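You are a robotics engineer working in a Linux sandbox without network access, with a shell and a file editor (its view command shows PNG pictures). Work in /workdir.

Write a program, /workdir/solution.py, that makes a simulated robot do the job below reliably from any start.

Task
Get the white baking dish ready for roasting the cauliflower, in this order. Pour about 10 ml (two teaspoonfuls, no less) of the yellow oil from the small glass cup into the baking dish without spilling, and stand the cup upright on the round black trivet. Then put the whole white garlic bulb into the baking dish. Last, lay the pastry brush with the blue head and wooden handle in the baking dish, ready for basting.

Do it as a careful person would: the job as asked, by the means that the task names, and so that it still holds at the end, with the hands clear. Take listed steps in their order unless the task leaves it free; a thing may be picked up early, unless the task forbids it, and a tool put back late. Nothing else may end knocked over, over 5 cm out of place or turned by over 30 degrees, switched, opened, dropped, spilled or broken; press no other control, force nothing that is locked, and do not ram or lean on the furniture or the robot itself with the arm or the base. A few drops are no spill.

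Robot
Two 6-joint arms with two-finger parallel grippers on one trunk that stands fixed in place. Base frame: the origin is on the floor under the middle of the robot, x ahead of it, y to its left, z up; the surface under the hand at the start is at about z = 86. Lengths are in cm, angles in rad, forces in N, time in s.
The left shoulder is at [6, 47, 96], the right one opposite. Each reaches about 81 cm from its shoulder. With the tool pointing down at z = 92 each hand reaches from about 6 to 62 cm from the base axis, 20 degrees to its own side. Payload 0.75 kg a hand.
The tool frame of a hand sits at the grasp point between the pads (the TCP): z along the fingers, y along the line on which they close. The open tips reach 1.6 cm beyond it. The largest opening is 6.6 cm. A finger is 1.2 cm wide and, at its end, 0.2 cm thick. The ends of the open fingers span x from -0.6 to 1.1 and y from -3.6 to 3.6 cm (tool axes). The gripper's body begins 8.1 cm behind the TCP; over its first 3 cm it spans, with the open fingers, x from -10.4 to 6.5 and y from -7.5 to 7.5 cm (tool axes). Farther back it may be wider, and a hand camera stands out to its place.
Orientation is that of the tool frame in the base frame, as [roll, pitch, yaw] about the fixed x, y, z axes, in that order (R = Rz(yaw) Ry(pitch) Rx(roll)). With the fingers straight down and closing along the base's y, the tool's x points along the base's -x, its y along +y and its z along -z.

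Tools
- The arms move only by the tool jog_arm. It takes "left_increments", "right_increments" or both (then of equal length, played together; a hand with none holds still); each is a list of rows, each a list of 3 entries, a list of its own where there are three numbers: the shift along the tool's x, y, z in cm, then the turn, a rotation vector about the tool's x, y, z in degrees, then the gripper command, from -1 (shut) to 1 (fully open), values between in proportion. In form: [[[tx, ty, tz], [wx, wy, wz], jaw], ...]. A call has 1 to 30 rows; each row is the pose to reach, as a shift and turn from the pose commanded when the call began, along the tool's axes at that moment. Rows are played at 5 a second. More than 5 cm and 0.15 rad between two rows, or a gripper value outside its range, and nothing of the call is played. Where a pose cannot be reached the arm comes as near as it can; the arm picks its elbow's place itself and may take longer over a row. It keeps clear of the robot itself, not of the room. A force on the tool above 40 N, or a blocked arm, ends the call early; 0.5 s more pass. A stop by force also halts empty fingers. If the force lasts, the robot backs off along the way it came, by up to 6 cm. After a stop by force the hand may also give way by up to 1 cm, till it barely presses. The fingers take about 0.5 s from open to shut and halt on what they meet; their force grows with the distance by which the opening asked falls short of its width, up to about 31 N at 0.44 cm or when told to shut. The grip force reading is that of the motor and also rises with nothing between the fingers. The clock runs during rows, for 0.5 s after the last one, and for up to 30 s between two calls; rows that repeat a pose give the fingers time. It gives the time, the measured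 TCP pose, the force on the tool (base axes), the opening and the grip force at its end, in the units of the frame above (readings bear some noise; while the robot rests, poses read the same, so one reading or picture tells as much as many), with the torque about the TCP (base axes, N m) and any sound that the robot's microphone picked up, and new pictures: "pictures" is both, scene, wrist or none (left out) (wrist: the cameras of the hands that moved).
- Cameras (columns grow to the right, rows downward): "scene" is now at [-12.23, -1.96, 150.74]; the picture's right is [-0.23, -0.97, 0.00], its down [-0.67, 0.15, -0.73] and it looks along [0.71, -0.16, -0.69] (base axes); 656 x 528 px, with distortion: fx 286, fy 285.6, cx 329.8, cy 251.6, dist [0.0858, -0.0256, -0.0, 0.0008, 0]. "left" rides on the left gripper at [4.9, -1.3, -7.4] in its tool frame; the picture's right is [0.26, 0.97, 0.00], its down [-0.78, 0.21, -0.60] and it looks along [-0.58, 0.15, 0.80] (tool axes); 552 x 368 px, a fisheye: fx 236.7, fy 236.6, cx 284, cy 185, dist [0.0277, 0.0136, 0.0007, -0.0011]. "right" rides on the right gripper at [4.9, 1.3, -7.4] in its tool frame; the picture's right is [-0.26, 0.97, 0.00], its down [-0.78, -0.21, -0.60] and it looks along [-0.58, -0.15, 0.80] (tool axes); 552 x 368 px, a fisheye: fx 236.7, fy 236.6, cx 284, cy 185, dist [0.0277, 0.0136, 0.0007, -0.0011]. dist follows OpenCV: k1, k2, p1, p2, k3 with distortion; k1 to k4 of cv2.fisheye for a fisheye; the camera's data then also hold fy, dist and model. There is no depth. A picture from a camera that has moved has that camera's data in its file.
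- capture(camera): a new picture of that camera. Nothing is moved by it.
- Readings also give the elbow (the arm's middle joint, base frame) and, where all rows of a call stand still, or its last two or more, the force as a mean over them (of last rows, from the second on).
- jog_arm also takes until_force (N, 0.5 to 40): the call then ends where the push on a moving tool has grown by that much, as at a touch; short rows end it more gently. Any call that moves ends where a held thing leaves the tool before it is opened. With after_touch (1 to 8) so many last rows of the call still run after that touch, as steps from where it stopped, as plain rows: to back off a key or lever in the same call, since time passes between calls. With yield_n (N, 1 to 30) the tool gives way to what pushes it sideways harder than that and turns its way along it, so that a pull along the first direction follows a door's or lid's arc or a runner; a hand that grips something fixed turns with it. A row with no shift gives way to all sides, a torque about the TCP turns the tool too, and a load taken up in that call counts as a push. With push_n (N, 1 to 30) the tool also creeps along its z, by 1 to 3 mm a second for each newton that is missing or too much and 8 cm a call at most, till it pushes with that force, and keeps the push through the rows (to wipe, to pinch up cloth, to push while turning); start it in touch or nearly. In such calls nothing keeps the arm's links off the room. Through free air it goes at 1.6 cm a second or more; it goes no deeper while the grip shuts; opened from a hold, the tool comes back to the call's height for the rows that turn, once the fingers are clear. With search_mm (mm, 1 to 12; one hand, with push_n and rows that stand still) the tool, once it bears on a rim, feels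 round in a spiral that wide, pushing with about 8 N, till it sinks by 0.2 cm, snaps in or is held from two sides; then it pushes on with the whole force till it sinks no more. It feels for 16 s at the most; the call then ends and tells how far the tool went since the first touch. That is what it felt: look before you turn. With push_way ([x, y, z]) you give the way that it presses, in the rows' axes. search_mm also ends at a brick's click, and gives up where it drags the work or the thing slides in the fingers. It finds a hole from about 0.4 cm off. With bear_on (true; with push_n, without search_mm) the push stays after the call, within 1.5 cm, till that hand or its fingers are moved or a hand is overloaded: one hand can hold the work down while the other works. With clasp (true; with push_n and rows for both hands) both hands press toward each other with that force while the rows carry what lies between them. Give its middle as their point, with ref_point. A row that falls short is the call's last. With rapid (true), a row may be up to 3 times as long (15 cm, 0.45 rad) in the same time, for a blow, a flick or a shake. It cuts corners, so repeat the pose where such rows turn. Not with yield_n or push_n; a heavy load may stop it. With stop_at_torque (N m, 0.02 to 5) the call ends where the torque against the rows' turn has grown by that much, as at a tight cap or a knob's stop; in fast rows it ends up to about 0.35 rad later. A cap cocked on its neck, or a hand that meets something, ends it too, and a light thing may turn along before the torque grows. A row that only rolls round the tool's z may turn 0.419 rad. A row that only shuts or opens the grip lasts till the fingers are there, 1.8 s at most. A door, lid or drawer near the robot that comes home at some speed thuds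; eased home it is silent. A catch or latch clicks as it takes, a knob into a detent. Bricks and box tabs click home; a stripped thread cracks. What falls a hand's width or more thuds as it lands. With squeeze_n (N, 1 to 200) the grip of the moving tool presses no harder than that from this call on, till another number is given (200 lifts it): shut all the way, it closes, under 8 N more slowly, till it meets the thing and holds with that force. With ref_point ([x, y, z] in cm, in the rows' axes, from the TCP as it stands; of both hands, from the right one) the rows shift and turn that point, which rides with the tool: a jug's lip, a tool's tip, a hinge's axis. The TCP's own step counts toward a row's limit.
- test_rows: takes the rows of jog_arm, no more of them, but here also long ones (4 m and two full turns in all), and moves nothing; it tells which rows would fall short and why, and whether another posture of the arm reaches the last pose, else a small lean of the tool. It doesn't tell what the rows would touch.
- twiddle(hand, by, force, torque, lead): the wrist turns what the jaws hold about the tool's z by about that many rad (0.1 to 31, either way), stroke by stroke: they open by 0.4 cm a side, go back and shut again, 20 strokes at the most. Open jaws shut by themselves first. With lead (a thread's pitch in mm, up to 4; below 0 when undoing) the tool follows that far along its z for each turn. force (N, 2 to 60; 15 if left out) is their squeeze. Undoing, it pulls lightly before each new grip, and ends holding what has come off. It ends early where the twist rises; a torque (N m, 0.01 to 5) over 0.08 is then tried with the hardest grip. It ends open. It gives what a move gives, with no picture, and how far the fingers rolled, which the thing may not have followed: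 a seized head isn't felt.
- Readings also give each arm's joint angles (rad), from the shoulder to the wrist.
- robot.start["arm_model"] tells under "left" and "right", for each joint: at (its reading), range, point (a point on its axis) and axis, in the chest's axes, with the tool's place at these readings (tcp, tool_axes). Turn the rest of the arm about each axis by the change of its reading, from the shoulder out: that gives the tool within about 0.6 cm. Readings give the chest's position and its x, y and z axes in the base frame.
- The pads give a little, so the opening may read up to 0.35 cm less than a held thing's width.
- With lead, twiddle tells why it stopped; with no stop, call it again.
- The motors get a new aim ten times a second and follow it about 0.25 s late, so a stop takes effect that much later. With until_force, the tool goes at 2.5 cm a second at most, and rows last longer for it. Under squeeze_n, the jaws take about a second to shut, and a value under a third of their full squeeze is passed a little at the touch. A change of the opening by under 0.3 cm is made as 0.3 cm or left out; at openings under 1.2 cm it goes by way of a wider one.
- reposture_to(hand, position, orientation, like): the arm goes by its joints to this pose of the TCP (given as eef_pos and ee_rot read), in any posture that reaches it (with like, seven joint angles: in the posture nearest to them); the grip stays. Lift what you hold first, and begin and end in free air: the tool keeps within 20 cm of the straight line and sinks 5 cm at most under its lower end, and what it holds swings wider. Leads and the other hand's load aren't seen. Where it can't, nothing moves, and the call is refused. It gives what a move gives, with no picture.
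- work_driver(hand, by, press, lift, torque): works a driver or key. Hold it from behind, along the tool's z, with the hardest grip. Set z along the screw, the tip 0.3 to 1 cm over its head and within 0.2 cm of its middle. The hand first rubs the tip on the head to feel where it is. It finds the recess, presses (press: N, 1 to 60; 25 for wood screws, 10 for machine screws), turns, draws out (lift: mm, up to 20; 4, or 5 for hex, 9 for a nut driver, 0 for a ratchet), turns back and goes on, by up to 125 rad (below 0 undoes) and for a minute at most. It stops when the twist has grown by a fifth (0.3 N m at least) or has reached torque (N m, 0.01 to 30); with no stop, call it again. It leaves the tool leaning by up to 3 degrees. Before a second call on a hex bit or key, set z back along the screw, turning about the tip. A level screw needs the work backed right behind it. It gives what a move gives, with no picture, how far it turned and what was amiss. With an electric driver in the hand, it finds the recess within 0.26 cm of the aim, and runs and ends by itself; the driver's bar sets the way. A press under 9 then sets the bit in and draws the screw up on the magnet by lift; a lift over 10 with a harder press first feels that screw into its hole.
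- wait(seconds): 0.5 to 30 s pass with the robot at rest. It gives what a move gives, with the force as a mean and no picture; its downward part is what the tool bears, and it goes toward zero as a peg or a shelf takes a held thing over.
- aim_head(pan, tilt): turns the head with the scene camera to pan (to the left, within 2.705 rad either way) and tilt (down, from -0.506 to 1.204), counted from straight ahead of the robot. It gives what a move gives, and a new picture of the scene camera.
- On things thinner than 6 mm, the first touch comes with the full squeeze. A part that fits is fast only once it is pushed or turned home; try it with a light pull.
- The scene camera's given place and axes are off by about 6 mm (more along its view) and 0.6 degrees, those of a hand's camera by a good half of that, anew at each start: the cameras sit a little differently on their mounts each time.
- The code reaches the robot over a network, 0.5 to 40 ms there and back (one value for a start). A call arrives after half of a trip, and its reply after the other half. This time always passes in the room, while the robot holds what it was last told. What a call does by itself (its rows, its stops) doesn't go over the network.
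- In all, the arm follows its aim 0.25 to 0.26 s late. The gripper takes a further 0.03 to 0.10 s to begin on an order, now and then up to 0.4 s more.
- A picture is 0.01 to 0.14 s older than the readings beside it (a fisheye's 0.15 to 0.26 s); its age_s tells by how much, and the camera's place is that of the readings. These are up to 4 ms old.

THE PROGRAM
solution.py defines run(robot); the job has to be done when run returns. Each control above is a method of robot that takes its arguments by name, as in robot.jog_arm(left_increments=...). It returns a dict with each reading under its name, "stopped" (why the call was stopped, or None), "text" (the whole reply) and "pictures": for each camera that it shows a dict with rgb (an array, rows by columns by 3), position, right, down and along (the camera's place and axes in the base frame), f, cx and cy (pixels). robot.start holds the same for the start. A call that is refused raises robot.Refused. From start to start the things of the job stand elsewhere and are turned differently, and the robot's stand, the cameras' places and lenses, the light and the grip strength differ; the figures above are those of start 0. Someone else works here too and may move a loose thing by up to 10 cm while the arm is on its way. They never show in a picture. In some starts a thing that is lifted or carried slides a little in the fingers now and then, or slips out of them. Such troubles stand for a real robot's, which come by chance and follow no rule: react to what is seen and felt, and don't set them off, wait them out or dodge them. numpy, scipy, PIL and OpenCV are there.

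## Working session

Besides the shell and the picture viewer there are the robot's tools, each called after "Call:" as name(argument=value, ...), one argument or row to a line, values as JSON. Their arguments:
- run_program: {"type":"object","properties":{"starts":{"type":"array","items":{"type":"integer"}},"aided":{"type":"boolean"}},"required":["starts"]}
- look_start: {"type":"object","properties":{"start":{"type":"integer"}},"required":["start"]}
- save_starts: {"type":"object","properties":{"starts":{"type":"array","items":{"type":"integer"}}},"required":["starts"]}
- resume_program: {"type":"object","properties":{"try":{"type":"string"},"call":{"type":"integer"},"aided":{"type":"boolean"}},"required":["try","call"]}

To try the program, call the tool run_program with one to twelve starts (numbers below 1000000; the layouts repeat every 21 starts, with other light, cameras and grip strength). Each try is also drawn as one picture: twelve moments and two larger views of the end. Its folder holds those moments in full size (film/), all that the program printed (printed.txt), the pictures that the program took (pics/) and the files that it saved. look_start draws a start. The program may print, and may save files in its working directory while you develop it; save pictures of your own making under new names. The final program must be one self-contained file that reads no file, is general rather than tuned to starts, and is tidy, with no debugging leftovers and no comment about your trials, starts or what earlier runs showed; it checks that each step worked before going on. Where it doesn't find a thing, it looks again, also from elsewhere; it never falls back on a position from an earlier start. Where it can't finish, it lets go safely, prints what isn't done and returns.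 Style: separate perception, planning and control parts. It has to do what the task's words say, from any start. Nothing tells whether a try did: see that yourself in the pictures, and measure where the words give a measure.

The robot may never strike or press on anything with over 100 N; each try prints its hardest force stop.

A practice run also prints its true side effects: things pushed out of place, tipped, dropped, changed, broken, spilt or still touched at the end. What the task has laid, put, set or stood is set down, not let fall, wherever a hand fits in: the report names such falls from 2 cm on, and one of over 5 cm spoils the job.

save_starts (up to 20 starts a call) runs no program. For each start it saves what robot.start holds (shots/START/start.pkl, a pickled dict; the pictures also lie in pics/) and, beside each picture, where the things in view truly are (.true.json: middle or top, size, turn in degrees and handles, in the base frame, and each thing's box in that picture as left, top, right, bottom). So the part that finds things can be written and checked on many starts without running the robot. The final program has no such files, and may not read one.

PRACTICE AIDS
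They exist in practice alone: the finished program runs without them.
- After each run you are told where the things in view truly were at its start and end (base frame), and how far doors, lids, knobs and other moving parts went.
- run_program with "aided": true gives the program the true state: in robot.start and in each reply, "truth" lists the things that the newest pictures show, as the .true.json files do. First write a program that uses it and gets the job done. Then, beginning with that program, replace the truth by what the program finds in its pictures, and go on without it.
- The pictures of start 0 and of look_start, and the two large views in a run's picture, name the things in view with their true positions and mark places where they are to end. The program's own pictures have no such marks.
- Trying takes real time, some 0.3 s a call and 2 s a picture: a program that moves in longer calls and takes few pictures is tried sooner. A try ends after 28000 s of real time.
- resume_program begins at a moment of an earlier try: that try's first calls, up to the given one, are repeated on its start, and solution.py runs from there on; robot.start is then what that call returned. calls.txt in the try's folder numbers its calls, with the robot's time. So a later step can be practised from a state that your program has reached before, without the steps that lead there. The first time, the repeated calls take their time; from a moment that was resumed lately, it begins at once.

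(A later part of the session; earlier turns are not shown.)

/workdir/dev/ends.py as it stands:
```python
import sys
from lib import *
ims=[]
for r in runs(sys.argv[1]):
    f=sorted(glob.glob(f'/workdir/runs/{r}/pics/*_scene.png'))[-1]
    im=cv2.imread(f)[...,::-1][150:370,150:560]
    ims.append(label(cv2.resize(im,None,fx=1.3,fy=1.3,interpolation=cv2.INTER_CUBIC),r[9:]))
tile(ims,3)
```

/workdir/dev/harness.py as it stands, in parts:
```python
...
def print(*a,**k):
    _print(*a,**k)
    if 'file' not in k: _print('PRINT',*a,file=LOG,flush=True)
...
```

View /workdir/dev/v.png

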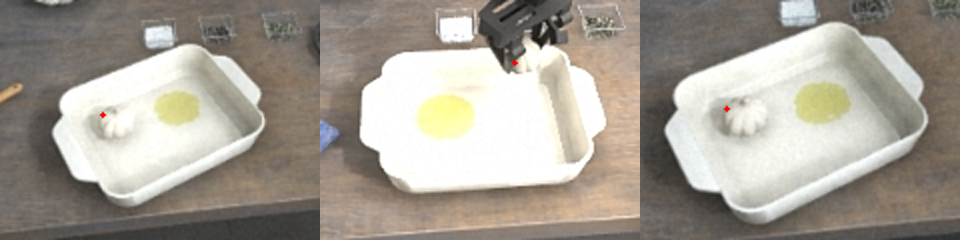

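Call:
run_program(
  starts=[850001,850002,850003,850004,850005,850006,850007,850008,850009,850010,850011,850012],
)

```text
start 850001: the program ran to its end; ended at 272 s after 174 calls; force stops 0; side effects: none; picture: runs/086_start850001/film.png
truly, at the start (base frame, cm): glass oil cup middle [74.3, -26.7, 88.2], turned -59.0 degrees; baking dish middle [37.1, -2.6, 88.7], turned 113.0 degrees; trivet middle [52.2, -40.7, 86.9], turned 179.0 degrees; garlic bulb middle [38.7, -27.6, 88.6], turned 3.0 degrees; pastry brush middle [43.2, 28.6, 86.6], turned 128.0 degrees; salt dish middle [59.0, -4.0, 87.2], turned -91.0 degrees
truly, at the end (base frame, cm): glass oil cup middle [52.8, -40.6, 90.0], turned -49.0 degrees; baking dish middle [37.1, -2.6, 88.7], turned 113.0 degrees; trivet middle [52.2, -40.7, 86.9], turned 179.0 degrees; garlic bulb middle [38.5, 4.3, 89.2], turned 30.0 degrees; pastry brush middle [32.9, -4.4, 87.2], turned 112.0 degrees; hot plate dial middle [59.4, 50.5, 89.2], turned to -0.0 degrees (shut 0.0, open -240.0); teaspoon middle [57.5, -63.0, 86.7], turned -86.0 degrees; steel pot middle [73.5, 53.5, 99.9], turned -90.0 degrees
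truly, parts that move: hot plate dial turns from 0 (shut) to -240 (open) degrees: -0 at the start, -0 to -0 on the way, -0 at the end
Poured about 11.5 ml.
Done.

start 850002: the program ran to its end; ended at 299 s after 193 calls; force stops 0; side effects: none; picture: runs/086_start850002/film.png
truly, at the start (base frame, cm): glass oil cup middle [77.2, -23.5, 88.2], turned 100.0 degrees; baking dish middle [35.4, -1.2, 88.7], turned 0.0 degrees; trivet middle [32.6, -44.8, 86.9], turned 13.0 degrees; garlic bulb middle [32.0, -21.3, 88.6], turned -163.0 degrees; pastry brush middle [30.7, 30.9, 86.6], turned 6.0 degrees; salt dish middle [59.0, 1.0, 87.2], turned -91.0 degrees; seasoning dish middle [58.2, -21.8, 87.2], turned -91.0 degrees; pepper dish middle [58.8, -9.8, 87.2], turned -90.0 degrees
truly, at the end (base frame, cm): glass oil cup middle [32.8, -44.9, 90.0], turned 158.0 degrees; baking dish middle [35.4, -1.2, 88.7], turned 0.0 degrees; trivet middle [32.6, -44.8, 86.9], turned 13.0 degrees; garlic bulb middle [29.3, -4.3, 89.2], turned -147.0 degrees; pastry brush middle [35.5, 3.1, 87.2], turned -179.0 degrees; hot plate dial middle [59.4, 55.5, 89.2], turned to -0.0 degrees (shut 0.0, open -240.0); teaspoon middle [57.5, -58.0, 86.7], turned -86.0 degrees; steel pot middle [73.5, 58.5, 99.9], turned -90.0 degrees; whisk middle [68.0, -71.5, 88.3], turned 2.0 degrees
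truly, parts that move: hot plate dial turns from 0 (shut) to -240 (open) degrees: -0 at the start, -0 to -0 on the way, -0 at the end
Poured about 11.7 ml.
Setback: the brush is no longer where it was.
Done.

start 850003: the program ran to its end; ended at 262 s after 170 calls; force stops 0; side effects: none; picture: runs/086_start850003/film.png
truly, at the start (base frame, cm): glass oil cup middle [69.8, -26.6, 88.2], turned 34.0 degrees; baking dish middle [35.4, -9.8, 88.7], turned 1.0 degrees; trivet middle [34.8, -50.0, 86.9], turned -5.0 degrees; garlic bulb middle [38.6, -29.1, 88.6], turned 160.0 degrees; pastry brush middle [46.4, 23.7, 86.6], turned 20.0 degrees; hot plate dial middle [59.4, 50.5, 89.2], turned to -0.0 degrees (shut 0.0, open -240.0); steel pot middle [73.5, 53.5, 99.9], turned -90.0 degrees; seasoning dish middle [58.2, -26.8, 87.2], turned -91.0 degrees; pepper dish middle [58.8, -14.8, 87.2], turned -90.0 degrees; hot plate middle [73.4, 53.5, 89.7], turned -90.0 degrees; salt dish middle [59.0, -4.0, 87.2], turned -91.0 degrees
truly, at the end (base frame, cm): glass oil cup middle [35.1, -50.5, 90.0], turned -30.0 degrees; baking dish middle [35.4, -9.8, 88.7], turned 1.0 degrees; trivet middle [34.8, -50.0, 86.9], turned -5.0 degrees; garlic bulb middle [29.5, -13.7, 89.2], turned -174.0 degrees; pastry brush middle [34.7, -5.7, 87.2], turned 5.0 degrees; hot plate dial middle [59.4, 50.5, 89.2], turned to -0.0 degrees (shut 0.0, open -240.0); teaspoon middle [57.5, -63.0, 86.7], turned -86.0 degrees; steel pot middle [73.5, 53.5, 99.9], turned -90.0 degrees; hot plate middle [73.4, 53.5, 89.7], turned -90.0 degrees
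truly, parts that move: hot plate dial turns from 0 (shut) to -240 (open) degrees: -0 at the start, -0 to -0 on the way, -0 at the end
Poured about 11.6 ml.
Done.

start 850004: the program ran to its end; ended at 260 s after 169 calls; force stops 0; side effects: none; picture: runs/086_start850004/film.png
truly, at the start (base frame, cm): glass oil cup middle [72.7, -23.3, 88.2], turned -14.0 degrees; baking dish middle [34.9, -8.9, 88.7], turned 174.0 degrees; trivet middle [41.8, -47.2, 86.9], turned -14.0 degrees; garlic bulb middle [33.6, -28.2, 88.6], turned 72.0 degrees; pastry brush middle [43.1, 18.0, 86.6], turned 161.0 degrees; hot plate dial middle [59.4, 50.5, 89.2], turned to -0.0 degrees (shut 0.0, open -240.0); seasoning dish middle [58.2, -26.9, 87.2], turned -91.0 degrees; steel pot middle [73.5, 53.5, 99.9], turned -90.0 degrees; pepper dish middle [58.8, -14.8, 87.2], turned -90.0 degrees; hot plate middle [73.4, 53.5, 89.7], turned -90.0 degrees; salt dish middle [59.0, -4.0, 87.2], turned -91.0 degrees
truly, at the end (base frame, cm): glass oil cup middle [42.2, -47.3, 90.0], turned 1.0 degrees; baking dish middle [34.9, -8.9, 88.7], turned 174.0 degrees; trivet middle [41.8, -47.2, 86.9], turned -14.0 degrees; garlic bulb middle [28.9, -11.5, 89.2], turned 95.0 degrees; pastry brush middle [35.7, -4.1, 87.2], turned 173.0 degrees; hot plate dial middle [59.4, 50.5, 89.2], turned to -0.0 degrees (shut 0.0, open -240.0); teaspoon middle [57.5, -63.0, 86.7], turned -86.0 degrees; steel pot middle [73.5, 53.5, 99.9], turned -90.0 degrees
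truly, parts that move: hot plate dial turns from 0 (shut) to -240 (open) degrees: -0 at the start, -0 to -0 on the way, -0 at the end
Poured about 11.6 ml.
Done.

start 850005: the program ran to its end; ended at 265 s after 167 calls; force stops 0; side effects: none; picture: runs/086_start850005/film.png
truly, at the start (base frame, cm): glass oil cup middle [78.8, -28.2, 88.2], turned 127.0 degrees; baking dish middle [36.2, -12.8, 88.7], turned 174.0 degrees; trivet middle [41.0, -50.5, 86.9], turned -9.0 degrees; garlic bulb middle [34.5, -30.3, 88.6], turned -168.0 degrees; pastry brush middle [34.5, 28.2, 86.6], turned -82.0 degrees; hot plate dial middle [59.4, 50.5, 89.2], turned to -0.0 degrees (shut 0.0, open -240.0); seasoning dish middle [58.2, -26.8, 87.2], turned -91.0 degrees; steel pot middle [73.5, 53.5, 99.9], turned -90.0 degrees; hot plate middle [73.4, 53.5, 89.7], turned -90.0 degrees; pepper dish middle [58.8, -14.8, 87.2], turned -90.0 degrees
truly, at the end (base frame, cm): glass oil cup middle [41.3, -50.8, 90.0], turned 152.0 degrees; baking dish middle [36.2, -12.8, 88.7], turned 173.0 degrees; trivet middle [41.0, -50.5, 86.9], turned -9.0 degrees; garlic bulb middle [30.2, -15.3, 89.2], turned -146.0 degrees; pastry brush middle [37.2, -8.9, 87.2], turned 169.0 degrees; hot plate dial middle [59.4, 50.5, 89.2], turned to -0.0 degrees (shut 0.0, open -240.0); teaspoon middle [57.5, -63.0, 86.7], turned -86.0 degrees; steel pot middle [73.5, 53.5, 99.9], turned -90.0 degrees
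truly, parts that move: hot plate dial turns from 0 (shut) to -240 (open) degrees: -0 at the start, -0 to -0 on the way, -0 at the end
Poured about 11.2 ml.
Done.

start 850006: the program ran to its end; ended at 313 s after 204 calls; force stops 0; side effects: none; picture: runs/086_start850006/film.png
truly, at the start (base frame, cm): glass oil cup middle [68.8, -24.1, 88.2], turned 179.0 degrees; baking dish middle [34.5, 4.5, 88.7], turned -2.0 degrees; trivet middle [42.1, -39.1, 86.9], turned 171.0 degrees; garlic bulb middle [30.7, -15.1, 88.6], turned -101.0 degrees; pastry brush middle [40.2, 30.0, 86.6], turned 159.0 degrees; salt dish middle [59.0, 1.0, 87.2], turned -91.0 degrees; teaspoon middle [57.5, -58.0, 86.7], turned -86.0 degrees; pepper dish middle [58.8, -9.8, 87.2], turned -90.0 degrees
truly, at the end (base frame, cm): glass oil cup middle [42.8, -39.2, 90.0], turned 173.0 degrees; baking dish middle [34.5, 4.5, 88.7], turned -2.0 degrees; trivet middle [42.1, -39.1, 86.9], turned 171.0 degrees; garlic bulb middle [28.6, 1.0, 89.2], turned -88.0 degrees; pastry brush middle [34.4, 8.5, 87.2], turned -2.0 degrees; hot plate dial middle [59.4, 55.5, 89.2], turned to -0.0 degrees (shut 0.0, open -240.0); teaspoon middle [57.5, -58.0, 86.7], turned -86.0 degrees; steel pot middle [73.5, 58.5, 99.9], turned -90.0 degrees; whisk middle [68.0, -71.5, 88.3], turned 2.0 degrees
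truly, parts that move: hot plate dial turns from 0 (shut) to -240 (open) degrees: -0 at the start, -0 to -0 on the way, -0 at the end
Poured about 11.4 ml.
Setback: the brush is no longer where it was.
Done.

start 850007: the program ran to its end; ended at 298 s after 174 calls; force stops 0; side effects: none; picture: runs/086_start850007/film.png
truly, at the start (base frame, cm): glass oil cup middle [68.4, -10.6, 88.2], turned -23.0 degrees; baking dish middle [40.8, 11.9, 88.7], turned -89.0 degrees; trivet middle [38.9, -30.5, 86.9], turned -87.0 degrees; garlic bulb middle [30.7, -11.4, 88.6], turned 26.0 degrees; pastry brush middle [36.7, 36.1, 86.6], turned 2.0 degrees; salt dish middle [59.0, 11.0, 87.2], turned -91.0 degrees; teaspoon middle [57.5, -48.0, 86.7], turned -86.0 degrees; pepper dish middle [58.8, 0.2, 87.2], turned -90.0 degrees
truly, at the end (base frame, cm): glass oil cup middle [39.3, -30.8, 90.0], turned -70.0 degrees; baking dish middle [40.8, 11.9, 88.7], turned -89.0 degrees; trivet middle [38.9, -30.5, 86.9], turned -87.0 degrees; garlic bulb middle [37.8, 6.1, 89.2], turned 30.0 degrees; pastry brush middle [45.3, 11.4, 87.2], turned 93.0 degrees; teaspoon middle [57.5, -48.0, 86.7], turned -86.0 degrees; hot plate dial middle [59.4, 65.5, 89.2], turned to -0.0 degrees (shut 0.0, open -240.0); whisk middle [68.0, -61.5, 88.3], turned 2.0 degrees
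truly, parts that move: hot plate dial turns from 0 (shut) to -240 (open) degrees: -0 at the start, -0 to -0 on the way, -0 at the end
Poured about 12.5 ml.
Done.

start 850008: the program ran to its end; ended at 273 s after 178 calls; force stops 0; side effects: none; picture: runs/086_start850008/film.png
truly, at the start (base frame, cm): glass oil cup middle [73.1, -34.8, 88.2], turned -82.0 degrees; baking dish middle [42.5, -4.7, 88.7], turned 87.0 degrees; trivet middle [36.8, -45.4, 86.9], turned 167.0 degrees; garlic bulb middle [47.5, -28.1, 88.6], turned 145.0 degrees; pastry brush middle [45.6, 24.0, 86.6], turned -102.0 degrees; hot plate dial middle [64.4, 50.5, 89.2], turned to -0.0 degrees (shut 0.0, open -240.0); steel pot middle [78.5, 53.5, 99.9], turned -90.0 degrees; hot plate middle [78.4, 53.5, 89.7], turned -90.0 degrees
truly, at the end (base frame, cm): glass oil cup middle [37.2, -45.4, 90.0], turned -124.0 degrees; baking dish middle [42.5, -4.7, 88.7], turned 87.0 degrees; trivet middle [36.8, -45.4, 86.9], turned 167.0 degrees; garlic bulb middle [46.1, -10.3, 89.2], turned 163.0 degrees; pastry brush middle [38.3, -4.1, 87.2], turned 89.0 degrees; hot plate dial middle [64.4, 50.5, 89.2], turned to -0.0 degrees (shut 0.0, open -240.0); teaspoon middle [62.5, -63.0, 86.7], turned -86.0 degrees
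truly, parts that move: hot plate dial turns from 0 (shut) to -240 (open) degrees: -0 at the start, -0 to -0 on the way, -0 at the end
Poured about 11.2 ml.
Done.

start 850009: the program ran to its end; ended at 267 s after 173 calls; force stops 0; side effects: none; picture: runs/086_start850009/film.png
truly, at the start (base frame, cm): glass oil cup middle [74.8, -22.3, 88.2], turned 58.0 degrees; baking dish middle [38.0, -1.0, 88.7], turned -90.0 degrees; trivet middle [38.8, -41.4, 86.9], turned 154.0 degrees; garlic bulb middle [38.0, -24.3, 88.6], turned 13.0 degrees; pastry brush middle [48.7, 21.8, 86.6], turned 166.0 degrees; seasoning dish middle [58.2, -21.9, 87.2], turned -91.0 degrees; salt dish middle [59.0, 1.0, 87.2], turned -91.0 degrees; pepper dish middle [58.8, -9.8, 87.2], turned -90.0 degrees
truly, at the end (base frame, cm): glass oil cup middle [39.4, -41.5, 90.0], turned 25.0 degrees; baking dish middle [38.0, -1.0, 88.7], turned -90.0 degrees; trivet middle [38.8, -41.4, 86.9], turned 154.0 degrees; garlic bulb middle [41.1, -7.1, 89.2], turned 27.0 degrees; pastry brush middle [33.4, -0.5, 87.2], turned 87.0 degrees; hot plate dial middle [59.4, 55.5, 89.2], turned to -0.0 degrees (shut 0.0, open -240.0); teaspoon middle [57.5, -58.0, 86.7], turned -86.0 degrees; steel pot middle [73.5, 58.5, 99.9], turned -90.0 degrees; whisk middle [68.0, -71.5, 88.3], turned 2.0 degrees
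truly, parts that move: hot plate dial turns from 0 (shut) to -240 (open) degrees: -0 at the start, -0 to -0 on the way, -0 at the end
Poured about 11.5 ml.
Done.

start 850010: the program ran to its end; ended at 279 s after 184 calls; force stops 0; side effects: none; picture: runs/086_start850010/film.png
truly, at the start (base frame, cm): glass oil cup middle [79.3, -28.6, 88.2], turned 170.0 degrees; baking dish middle [43.0, -6.0, 88.7], turned -90.0 degrees; trivet middle [55.8, -42.8, 86.9], turned 82.0 degrees; garlic bulb middle [34.0, -36.9, 88.6], turned -95.0 degrees; pastry brush middle [37.1, 20.7, 86.6], turned -38.0 degrees; salt dish middle [64.0, -4.0, 87.2], turned -91.0 degrees
truly, at the end (base frame, cm): glass oil cup middle [55.9, -42.6, 90.0], turned 158.0 degrees; baking dish middle [43.0, -6.0, 88.7], turned -90.0 degrees; trivet middle [55.8, -42.8, 86.9], turned 82.0 degrees; garlic bulb middle [47.0, -11.3, 89.2], turned -74.0 degrees; pastry brush middle [38.8, -5.6, 87.2], turned -89.0 degrees; hot plate dial middle [64.4, 50.5, 89.2], turned to -0.0 degrees (shut 0.0, open -240.0); teaspoon middle [62.5, -63.0, 86.7], turned -86.0 degrees
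truly, parts that move: hot plate dial turns from 0 (shut) to -240 (open) degrees: -0 at the start, -0 to -0 on the way, -0 at the end
Poured about 11.6 ml.
Done.

start 850011: the program ran to its end; ended at 270 s after 179 calls; force stops 0; side effects: none; picture: runs/086_start850011/film.png
truly, at the start (base frame, cm): glass oil cup middle [66.6, -20.1, 88.2], turned 88.0 degrees; baking dish middle [37.3, -4.0, 88.7], turned -179.0 degrees; trivet middle [32.9, -43.5, 86.9], turned -135.0 degrees; garlic bulb middle [33.4, -24.8, 88.6], turned 71.0 degrees; pastry brush middle [39.1, 24.6, 86.6], turned 133.0 degrees; hot plate dial middle [59.4, 55.5, 89.2], turned to -0.0 degrees (shut 0.0, open -240.0); steel pot middle [73.5, 58.5, 99.9], turned -90.0 degrees; seasoning dish middle [58.2, -21.8, 87.2], turned -91.0 degrees; pepper dish middle [58.8, -9.8, 87.2], turned -90.0 degrees; hot plate middle [73.4, 58.5, 89.7], turned -90.0 degrees; salt dish middle [59.0, 1.0, 87.2], turned -91.0 degrees
truly, at the end (base frame, cm): glass oil cup middle [33.5, -43.8, 90.0], turned 31.0 degrees; baking dish middle [37.3, -4.0, 88.7], turned -179.0 degrees; trivet middle [32.9, -43.5, 86.9], turned -134.0 degrees; garlic bulb middle [31.4, -7.3, 89.2], turned 90.0 degrees; pastry brush middle [37.3, 0.6, 87.2], turned 0.0 degrees; hot plate dial middle [59.4, 55.5, 89.2], turned to -0.0 degrees (shut 0.0, open -240.0); teaspoon middle [57.5, -58.0, 86.7], turned -86.0 degrees; steel pot middle [73.5, 58.5, 99.9], turned -90.0 degrees; whisk middle [68.0, -71.5, 88.3], turned 2.0 degrees
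truly, parts that move: hot plate dial turns from 0 (shut) to -240 (open) degrees: -0 at the start, -0 to -0 on the way, -0 at the end
Poured about 11.5 ml.
Done.

start 850012: the program ran to its end; ended at 273 s after 179 calls; force stops 0; side effects: none; picture: runs/086_start850012/film.png
truly, at the start (base frame, cm): glass oil cup middle [69.1, -18.2, 88.2], turned -83.0 degrees; baking dish middle [37.0, 3.0, 88.7], turned -83.0 degrees; trivet middle [31.5, -34.7, 86.9], turned -12.0 degrees; garlic bulb middle [32.3, -18.6, 88.6], turned -110.0 degrees; pastry brush middle [35.1, 34.5, 86.6], turned 74.0 degrees; seasoning dish middle [58.2, -16.9, 87.2], turned -91.0 degrees; salt dish middle [59.0, 6.0, 87.2], turned -91.0 degrees; pepper dish middle [58.8, -4.8, 87.2], turned -90.0 degrees
truly, at the end (base frame, cm): glass oil cup middle [31.7, -34.1, 90.0], turned -137.0 degrees; baking dish middle [37.0, 3.0, 88.7], turned -83.0 degrees; trivet middle [31.5, -34.7, 86.9], turned -12.0 degrees; garlic bulb middle [41.0, -2.5, 89.2], turned -105.0 degrees; pastry brush middle [32.1, 2.4, 87.2], turned 95.0 degrees; hot plate dial middle [59.4, 60.5, 89.2], turned to -0.0 degrees (shut 0.0, open -240.0); teaspoon middle [57.5, -53.0, 86.7], turned -86.0 degrees; whisk middle [68.0, -66.5, 88.3], turned 2.0 degrees; steel pot middle [73.5, 63.5, 99.9], turned -90.0 degrees
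truly, parts that move: hot plate dial turns from 0 (shut) to -240 (open) degrees: -0 at the start, -0 to -0 on the way, -0 at the end
Poured about 12.4 ml.
Done.
```

```bash
cd /workdir/dev; python ends.py '086_*'
```

```text
(no output)
```

View /workdir/dev/v.png

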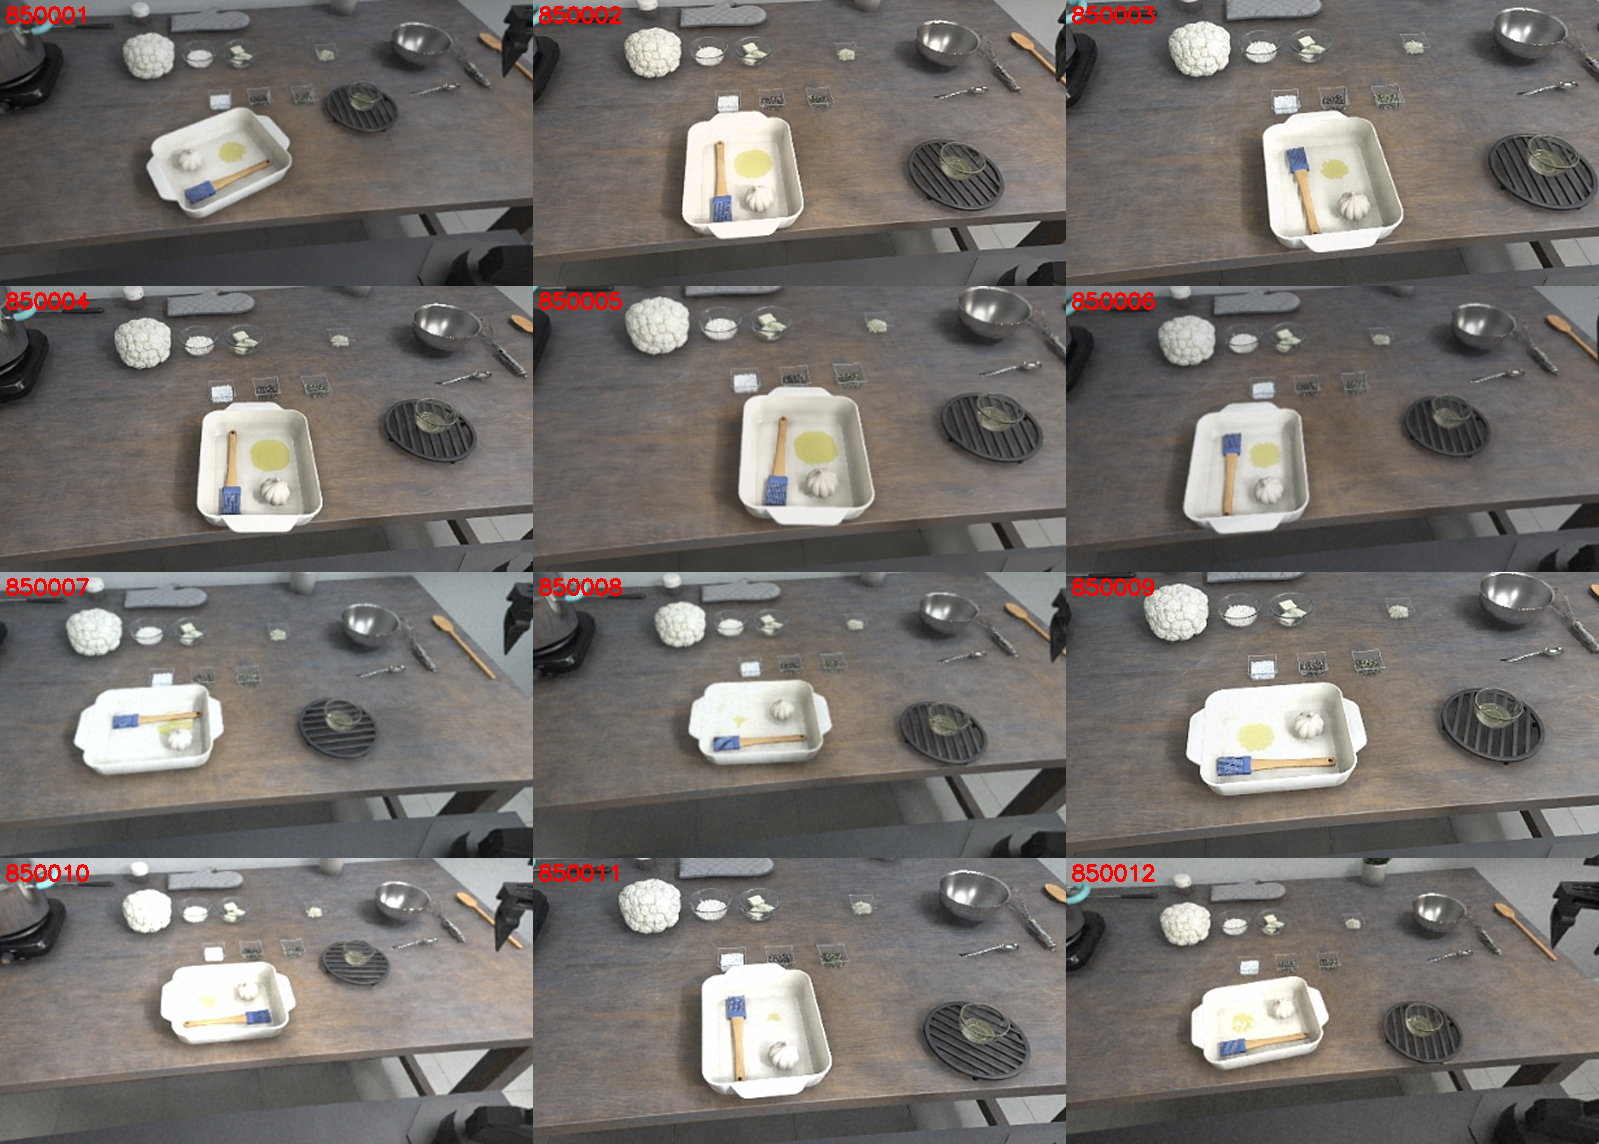

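Call:
run_program(
  starts=[850013,850014,850015,850016,850017,850018,850019,850020,850021],
)

```text
start 850013: the program ran to its end; ended at 272 s after 181 calls; force stops 0; side effects: none; picture: runs/087_start850013/film.png
truly, at the start (base frame, cm): glass oil cup middle [69.6, -21.9, 88.2], turned 53.0 degrees; baking dish middle [36.2, 0.2, 88.7], turned -107.0 degrees; trivet middle [32.3, -42.0, 86.9], turned -129.0 degrees; garlic bulb middle [42.5, -23.4, 88.6], turned -31.0 degrees; pastry brush middle [37.6, 25.2, 86.6], turned -176.0 degrees; seasoning dish middle [58.2, -21.9, 87.2], turned -91.0 degrees; pepper dish middle [58.8, -9.8, 87.2], turned -90.0 degrees; salt dish middle [59.0, 1.0, 87.2], turned -91.0 degrees
truly, at the end (base frame, cm): glass oil cup middle [32.4, -42.2, 90.0], turned -11.0 degrees; baking dish middle [36.2, 0.2, 88.7], turned -107.0 degrees; trivet middle [32.3, -42.0, 86.9], turned -129.0 degrees; garlic bulb middle [37.6, -6.7, 89.2], turned -12.0 degrees; pastry brush middle [32.1, 2.8, 87.2], turned 73.0 degrees; hot plate dial middle [59.4, 55.5, 89.2], turned to -0.0 degrees (shut 0.0, open -240.0); teaspoon middle [57.5, -58.0, 86.7], turned -86.0 degrees; steel pot middle [73.5, 58.5, 99.9], turned -90.0 degrees; whisk middle [68.0, -71.5, 88.3], turned 2.0 degrees
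truly, parts that move: hot plate dial turns from 0 (shut) to -240 (open) degrees: -0 at the start, -0 to -0 on the way, -0 at the end
Poured about 11.4 ml.
Done.

start 850014: the program ran to its end; ended at 279 s after 183 calls; force stops 0; side effects: none; picture: runs/087_start850014/film.png
truly, at the start (base frame, cm): glass oil cup middle [79.2, -24.2, 88.2], turned -17.0 degrees; baking dish middle [39.2, -10.1, 88.7], turned 99.0 degrees; trivet middle [59.8, -42.4, 86.9], turned -84.0 degrees; garlic bulb middle [42.3, -36.9, 88.6], turned 171.0 degrees; pastry brush middle [50.9, 26.5, 86.6], turned 103.0 degrees; seasoning dish middle [63.2, -26.9, 87.2], turned -91.0 degrees; pepper dish middle [63.8, -14.8, 87.2], turned -90.0 degrees; teaspoon middle [62.5, -63.0, 86.7], turned -86.0 degrees; salt dish middle [64.0, -4.0, 87.2], turned -91.0 degrees
truly, at the end (base frame, cm): glass oil cup middle [60.1, -42.7, 90.0], turned -31.0 degrees; baking dish middle [39.2, -10.1, 88.7], turned 99.0 degrees; trivet middle [59.8, -42.4, 86.9], turned -84.0 degrees; garlic bulb middle [43.4, -15.4, 89.2], turned -165.0 degrees; pastry brush middle [34.6, -10.4, 87.2], turned 100.0 degrees; hot plate dial middle [64.4, 50.5, 89.2], turned to -0.0 degrees (shut 0.0, open -240.0); teaspoon middle [62.5, -63.0, 86.7], turned -86.0 degrees
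truly, parts that move: hot plate dial turns from 0 (shut) to -240 (open) degrees: -0 at the start, -0 to -0 on the way, -0 at the end
Poured about 12.0 ml.
Done.

start 850015: the program ran to its end; ended at 263 s after 181 calls; force stops 0; side effects: none; picture: runs/087_start850015/film.png
truly, at the start (base frame, cm): glass oil cup middle [68.0, -27.0, 88.2], turned -26.0 degrees; baking dish middle [38.6, -11.2, 88.7], turned 1.0 degrees; trivet middle [40.0, -48.2, 86.9], turned -26.0 degrees; garlic bulb middle [29.5, -28.8, 88.6], turned 69.0 degrees; pastry brush middle [51.3, 18.1, 86.6], turned 171.0 degrees; seasoning dish middle [58.2, -26.8, 87.2], turned -91.0 degrees; hot plate dial middle [59.4, 50.5, 89.2], turned to -0.0 degrees (shut 0.0, open -240.0); pepper dish middle [58.8, -14.8, 87.2], turned -90.0 degrees
truly, at the end (base frame, cm): glass oil cup middle [40.5, -48.3, 90.0], turned -41.0 degrees; baking dish middle [38.6, -11.2, 88.7], turned 1.0 degrees; trivet middle [40.0, -48.2, 86.9], turned -26.0 degrees; garlic bulb middle [32.6, -14.4, 89.2], turned 82.0 degrees; pastry brush middle [38.5, -7.1, 87.2], turned 179.0 degrees; hot plate dial middle [59.4, 50.5, 89.2], turned to -0.0 degrees (shut 0.0, open -240.0); teaspoon middle [57.5, -63.0, 86.7], turned -86.0 degrees; steel pot middle [73.5, 53.5, 99.9], turned -90.0 degrees
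truly, parts that move: hot plate dial turns from 0 (shut) to -240 (open) degrees: -0 at the start, -0 to -0 on the way, -0 at the end
Poured about 11.2 ml.
Done.

start 850016: the program ran to its end; ended at 281 s after 187 calls; force stops 0; side effects: none; picture: runs/087_start850016/film.png
truly, at the start (base frame, cm): glass oil cup middle [67.1, -15.8, 88.2], turned 178.0 degrees; baking dish middle [36.3, 2.3, 88.7], turned -167.0 degrees; trivet middle [48.9, -36.4, 86.9], turned 173.0 degrees; garlic bulb middle [30.0, -20.8, 88.6], turned -27.0 degrees; pastry brush middle [48.2, 24.9, 86.6], turned -8.0 degrees; salt dish middle [59.0, 1.0, 87.2], turned -91.0 degrees; pepper dish middle [58.8, -9.8, 87.2], turned -90.0 degrees; teaspoon middle [57.5, -58.0, 86.7], turned -86.0 degrees
truly, at the end (base frame, cm): glass oil cup middle [49.5, -36.4, 90.0], turned 152.0 degrees; baking dish middle [36.3, 2.3, 88.7], turned -167.0 degrees; trivet middle [48.9, -36.4, 86.9], turned 173.0 degrees; garlic bulb middle [31.4, -2.0, 89.2], turned -13.0 degrees; pastry brush middle [35.1, 6.5, 87.2], turned 12.0 degrees; hot plate dial middle [59.4, 55.5, 89.2], turned to -0.0 degrees (shut 0.0, open -240.0); teaspoon middle [57.5, -58.0, 86.7], turned -86.0 degrees; steel pot middle [73.5, 58.5, 99.9], turned -90.0 degrees; whisk middle [68.0, -71.5, 88.3], turned 2.0 degrees
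truly, parts that move: hot plate dial turns from 0 (shut) to -240 (open) degrees: -0 at the start, -0 to -0 on the way, -0 at the end
Poured about 11.1 ml.
Done.

start 850017: the program ran to its end; ended at 274 s after 179 calls; force stops 0; side effects: none; picture: runs/087_start850017/film.png
truly, at the start (base frame, cm): glass oil cup middle [78.0, -29.3, 88.2], turned 175.0 degrees; baking dish middle [35.4, -1.8, 88.7], turned -171.0 degrees; trivet middle [35.0, -48.8, 86.9], turned 35.0 degrees; garlic bulb middle [34.1, -29.1, 88.6], turned 96.0 degrees; pastry brush middle [46.0, 23.8, 86.6], turned -42.0 degrees; hot plate dial middle [59.4, 50.5, 89.2], turned to -0.0 degrees (shut 0.0, open -240.0); steel pot middle [73.5, 53.5, 99.9], turned -90.0 degrees; seasoning dish middle [58.2, -26.8, 87.2], turned -91.0 degrees; pepper dish middle [58.8, -14.8, 87.2], turned -90.0 degrees; hot plate middle [73.4, 53.5, 89.7], turned -90.0 degrees; salt dish middle [59.0, -4.0, 87.2], turned -91.0 degrees
truly, at the end (base frame, cm): glass oil cup middle [35.1, -48.8, 90.0], turned -137.0 degrees; baking dish middle [35.4, -1.8, 88.7], turned -171.0 degrees; trivet middle [35.0, -48.8, 86.9], turned 35.0 degrees; garlic bulb middle [29.9, -6.0, 89.2], turned 124.0 degrees; pastry brush middle [34.2, 2.7, 87.2], turned 9.0 degrees; hot plate dial middle [59.4, 50.5, 89.2], turned to -0.0 degrees (shut 0.0, open -240.0); teaspoon middle [57.5, -63.0, 86.7], turned -86.0 degrees; steel pot middle [73.5, 53.5, 99.9], turned -90.0 degrees
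truly, parts that move: hot plate dial turns from 0 (shut) to -240 (open) degrees: -0 at the start, -0 to -0 on the way, -0 at the end
Poured about 11.2 ml.
Done.

start 850018: the program ran to its end; ended at 274 s after 177 calls; force stops 0; side effects: none; picture: runs/087_start850018/film.png
truly, at the start (base frame, cm): glass oil cup middle [75.5, -28.5, 88.2], turned 64.0 degrees; baking dish middle [38.0, -6.0, 88.7], turned -90.0 degrees; trivet middle [54.5, -41.7, 86.9], turned 79.0 degrees; garlic bulb middle [38.2, -35.6, 88.6], turned -129.0 degrees; pastry brush middle [40.0, 20.0, 86.6], turned -10.0 degrees; hot plate dial middle [59.4, 50.5, 89.2], turned to -0.0 degrees (shut 0.0, open -240.0); steel pot middle [73.5, 53.5, 99.9], turned -90.0 degrees; seasoning dish middle [58.2, -26.9, 87.2], turned -91.0 degrees; pepper dish middle [58.8, -14.8, 87.2], turned -90.0 degrees; hot plate middle [73.4, 53.5, 89.7], turned -90.0 degrees; salt dish middle [59.0, -4.0, 87.2], turned -91.0 degrees
truly, at the end (base frame, cm): glass oil cup middle [54.9, -41.8, 90.0], turned 71.0 degrees; baking dish middle [38.0, -6.0, 88.7], turned -90.0 degrees; trivet middle [54.5, -41.7, 86.9], turned 79.0 degrees; garlic bulb middle [41.2, -11.6, 89.2], turned -100.0 degrees; pastry brush middle [33.5, -6.5, 87.2], turned 90.0 degrees; hot plate dial middle [59.4, 50.5, 89.2], turned to -0.0 degrees (shut 0.0, open -240.0); teaspoon middle [57.5, -63.0, 86.7], turned -86.0 degrees; steel pot middle [73.5, 53.5, 99.9], turned -90.0 degrees
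truly, parts that move: hot plate dial turns from 0 (shut) to -240 (open) degrees: -0 at the start, -0 to -0 on the way, -0 at the end
Poured about 11.1 ml.
Done.

start 850019: the program ran to its end; ended at 278 s after 184 calls; force stops 0; side effects: none; picture: runs/087_start850019/film.png
truly, at the start (base frame, cm): glass oil cup middle [73.3, -22.0, 88.2], turned -168.0 degrees; baking dish middle [33.3, -1.5, 88.7], turned -101.0 degrees; trivet middle [39.5, -45.3, 86.9], turned -45.0 degrees; garlic bulb middle [37.6, -23.1, 88.6], turned -83.0 degrees; pastry brush middle [39.5, 22.9, 86.6], turned -163.0 degrees; hot plate dial middle [59.4, 55.5, 89.2], turned to -0.0 degrees (shut 0.0, open -240.0); steel pot middle [73.5, 58.5, 99.9], turned -90.0 degrees; hot plate middle [73.4, 58.5, 89.7], turned -90.0 degrees
truly, at the end (base frame, cm): glass oil cup middle [40.0, -45.5, 90.0], turned 142.0 degrees; baking dish middle [33.3, -1.5, 88.7], turned -101.0 degrees; trivet middle [39.5, -45.3, 86.9], turned -45.0 degrees; garlic bulb middle [35.2, -8.3, 89.2], turned -82.0 degrees; pastry brush middle [28.9, -0.9, 87.2], turned 78.0 degrees; hot plate dial middle [59.4, 55.5, 89.2], turned to -0.0 degrees (shut 0.0, open -240.0); teaspoon middle [57.5, -58.0, 86.7], turned -86.0 degrees; steel pot middle [73.5, 58.5, 99.9], turned -90.0 degrees; whisk middle [68.0, -71.5, 88.3], turned 2.0 degrees
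truly, parts that move: hot plate dial turns from 0 (shut) to -240 (open) degrees: -0 at the start, -0 to -0 on the way, -0 at the end
Poured about 11.1 ml.
Setback: the brush is no longer where it was.
Done.

start 850020: the program ran to its end; ended at 329 s after 221 calls; force stops 0; side effects: none; picture: runs/087_start850020/film.png
truly, at the start (base frame, cm): glass oil cup middle [73.1, -24.3, 88.2], turned -148.0 degrees; baking dish middle [37.9, -0.7, 88.7], turned -86.0 degrees; trivet middle [54.7, -42.9, 86.9], turned -177.0 degrees; garlic bulb middle [38.2, -35.4, 88.6], turned 175.0 degrees; pastry brush middle [46.8, 27.6, 86.6], turned -155.0 degrees; seasoning dish middle [58.2, -26.8, 87.2], turned -91.0 degrees; pepper dish middle [58.8, -14.8, 87.2], turned -90.0 degrees; salt dish middle [59.0, -4.0, 87.2], turned -91.0 degrees
truly, at the end (base frame, cm): glass oil cup middle [55.3, -42.7, 90.0], turned -142.0 degrees; baking dish middle [37.9, -0.7, 88.7], turned -86.0 degrees; trivet middle [54.7, -42.9, 86.9], turned -177.0 degrees; garlic bulb middle [41.3, -6.6, 89.2], turned -156.0 degrees; pastry brush middle [33.2, -1.0, 87.2], turned 93.0 degrees; hot plate dial middle [59.4, 50.5, 89.2], turned to -0.0 degrees (shut 0.0, open -240.0); teaspoon middle [57.5, -63.0, 86.7], turned -86.0 degrees; steel pot middle [73.5, 53.5, 99.9], turned -90.0 degrees
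truly, parts that move: hot plate dial turns from 0 (shut) to -240 (open) degrees: -0 at the start, -0 to -0 on the way, -0 at the end
Poured about 12.2 ml.
Setback: the brush is no longer where it was.
Setback: the left hand lost what it held.
Done.

start 850021: the program ran to its end; ended at 286 s after 176 calls; force stops 0; side effects: none; picture: runs/087_start850021/film.png
truly, at the start (base frame, cm): glass oil cup middle [74.1, -18.3, 88.2], turned 172.0 degrees; baking dish middle [35.5, 10.4, 88.7], turned -174.0 degrees; trivet middle [36.5, -36.1, 86.9], turned 33.0 degrees; garlic bulb middle [35.8, -16.8, 88.6], turned -123.0 degrees; pastry brush middle [47.6, 36.7, 86.6], turned 139.0 degrees; salt dish middle [59.0, 6.0, 87.2], turned -91.0 degrees; teaspoon middle [57.5, -53.0, 86.7], turned -86.0 degrees; pepper dish middle [58.8, -4.8, 87.2], turned -90.0 degrees
truly, at the end (base frame, cm): glass oil cup middle [36.8, -36.2, 90.0], turned -138.0 degrees; baking dish middle [35.5, 10.4, 88.7], turned -174.0 degrees; trivet middle [36.5, -36.1, 86.9], turned 33.0 degrees; garlic bulb middle [30.2, 6.2, 89.2], turned -105.0 degrees; pastry brush middle [34.9, 14.2, 87.2], turned 6.0 degrees; teaspoon middle [57.5, -53.0, 86.7], turned -86.0 degrees; hot plate dial middle [59.4, 60.5, 89.2], turned to -0.0 degrees (shut 0.0, open -240.0); whisk middle [68.0, -66.5, 88.3], turned 2.0 degrees; steel pot middle [73.5, 63.5, 99.9], turned -90.0 degrees
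truly, parts that move: hot plate dial turns from 0 (shut) to -240 (open) degrees: -0 at the start, -0 to -0 on the way, -0 at the end
Poured about 11.4 ml.
Done.
```

```bash
cd /workdir/dev; python ends.py '087_*'; cmp ../solution.py final_086.py && echo same; grep -n -i -E "open\(|pickle|truth|debug|TODO|harness|np\.load|imwrite" ../solution.py; head -5 ../solution.py
```

```text
same
"""Pour oil into the baking dish, stand the cup on the trivet, add the garlic and the brush.

Parts, from top to bottom: geometry, perception, planning, control, the job.
Lengths are in cm, in the robot's base frame. Angles are in degrees, joint angles in rad.
"""
```

View /workdir/dev/v.png

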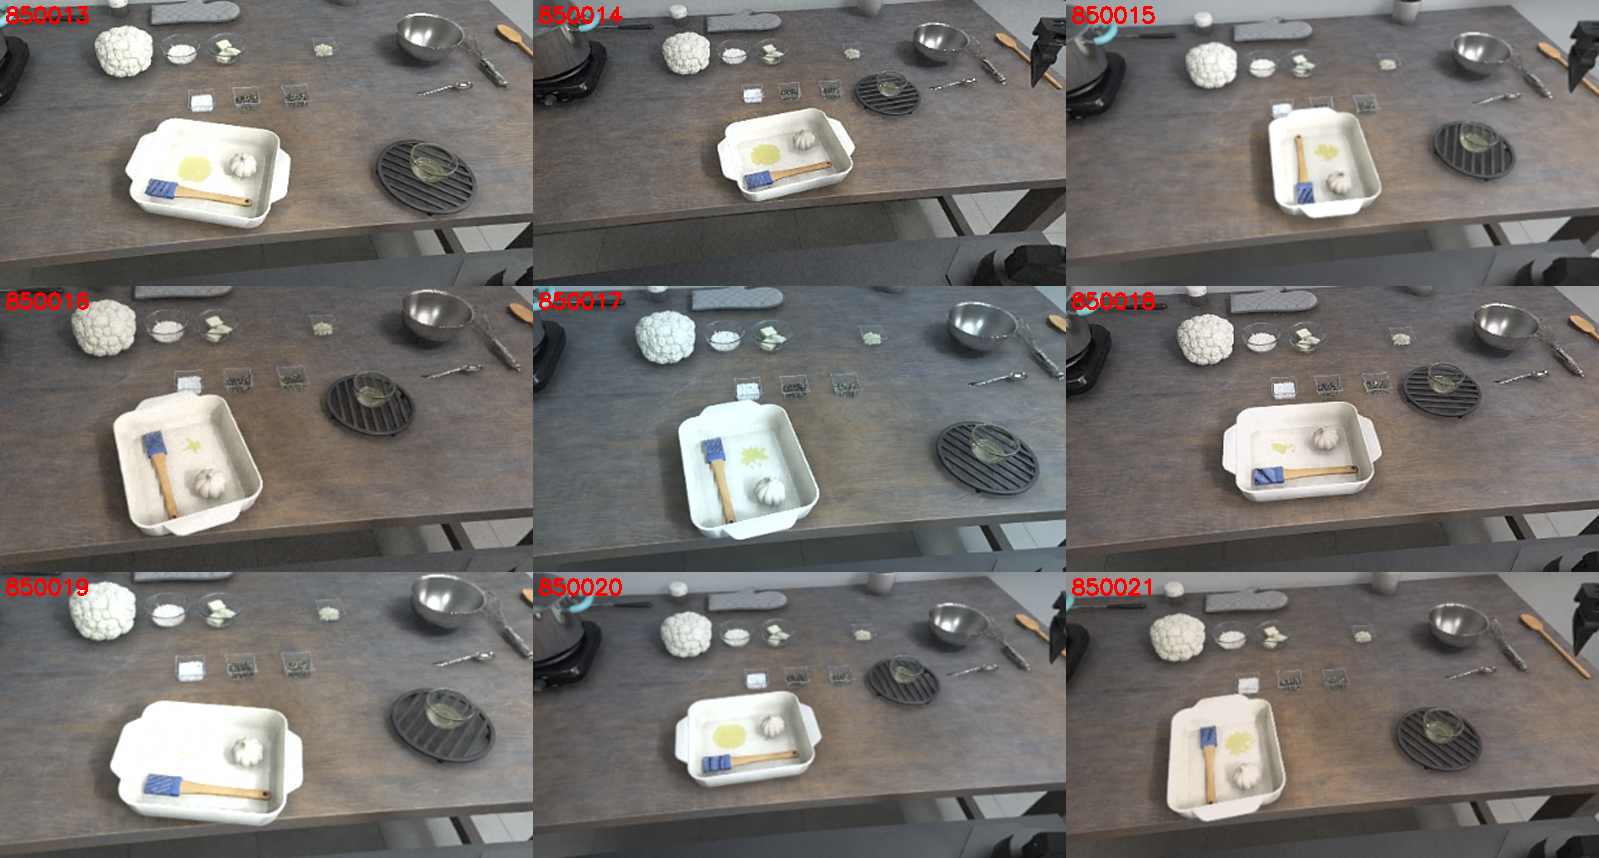

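```bash
cd /workdir && cmp solution.py dev/final_086.py && echo identical && python -c "import ast;ast.parse(open('solution.py').read());print('parses')" && wc -l solution.py && grep -nE "open\(|pickle|imread|imwrite|np\.load|np\.save|truth" solution.py | head
```

```text
identical
parses
1719 solution.py
```

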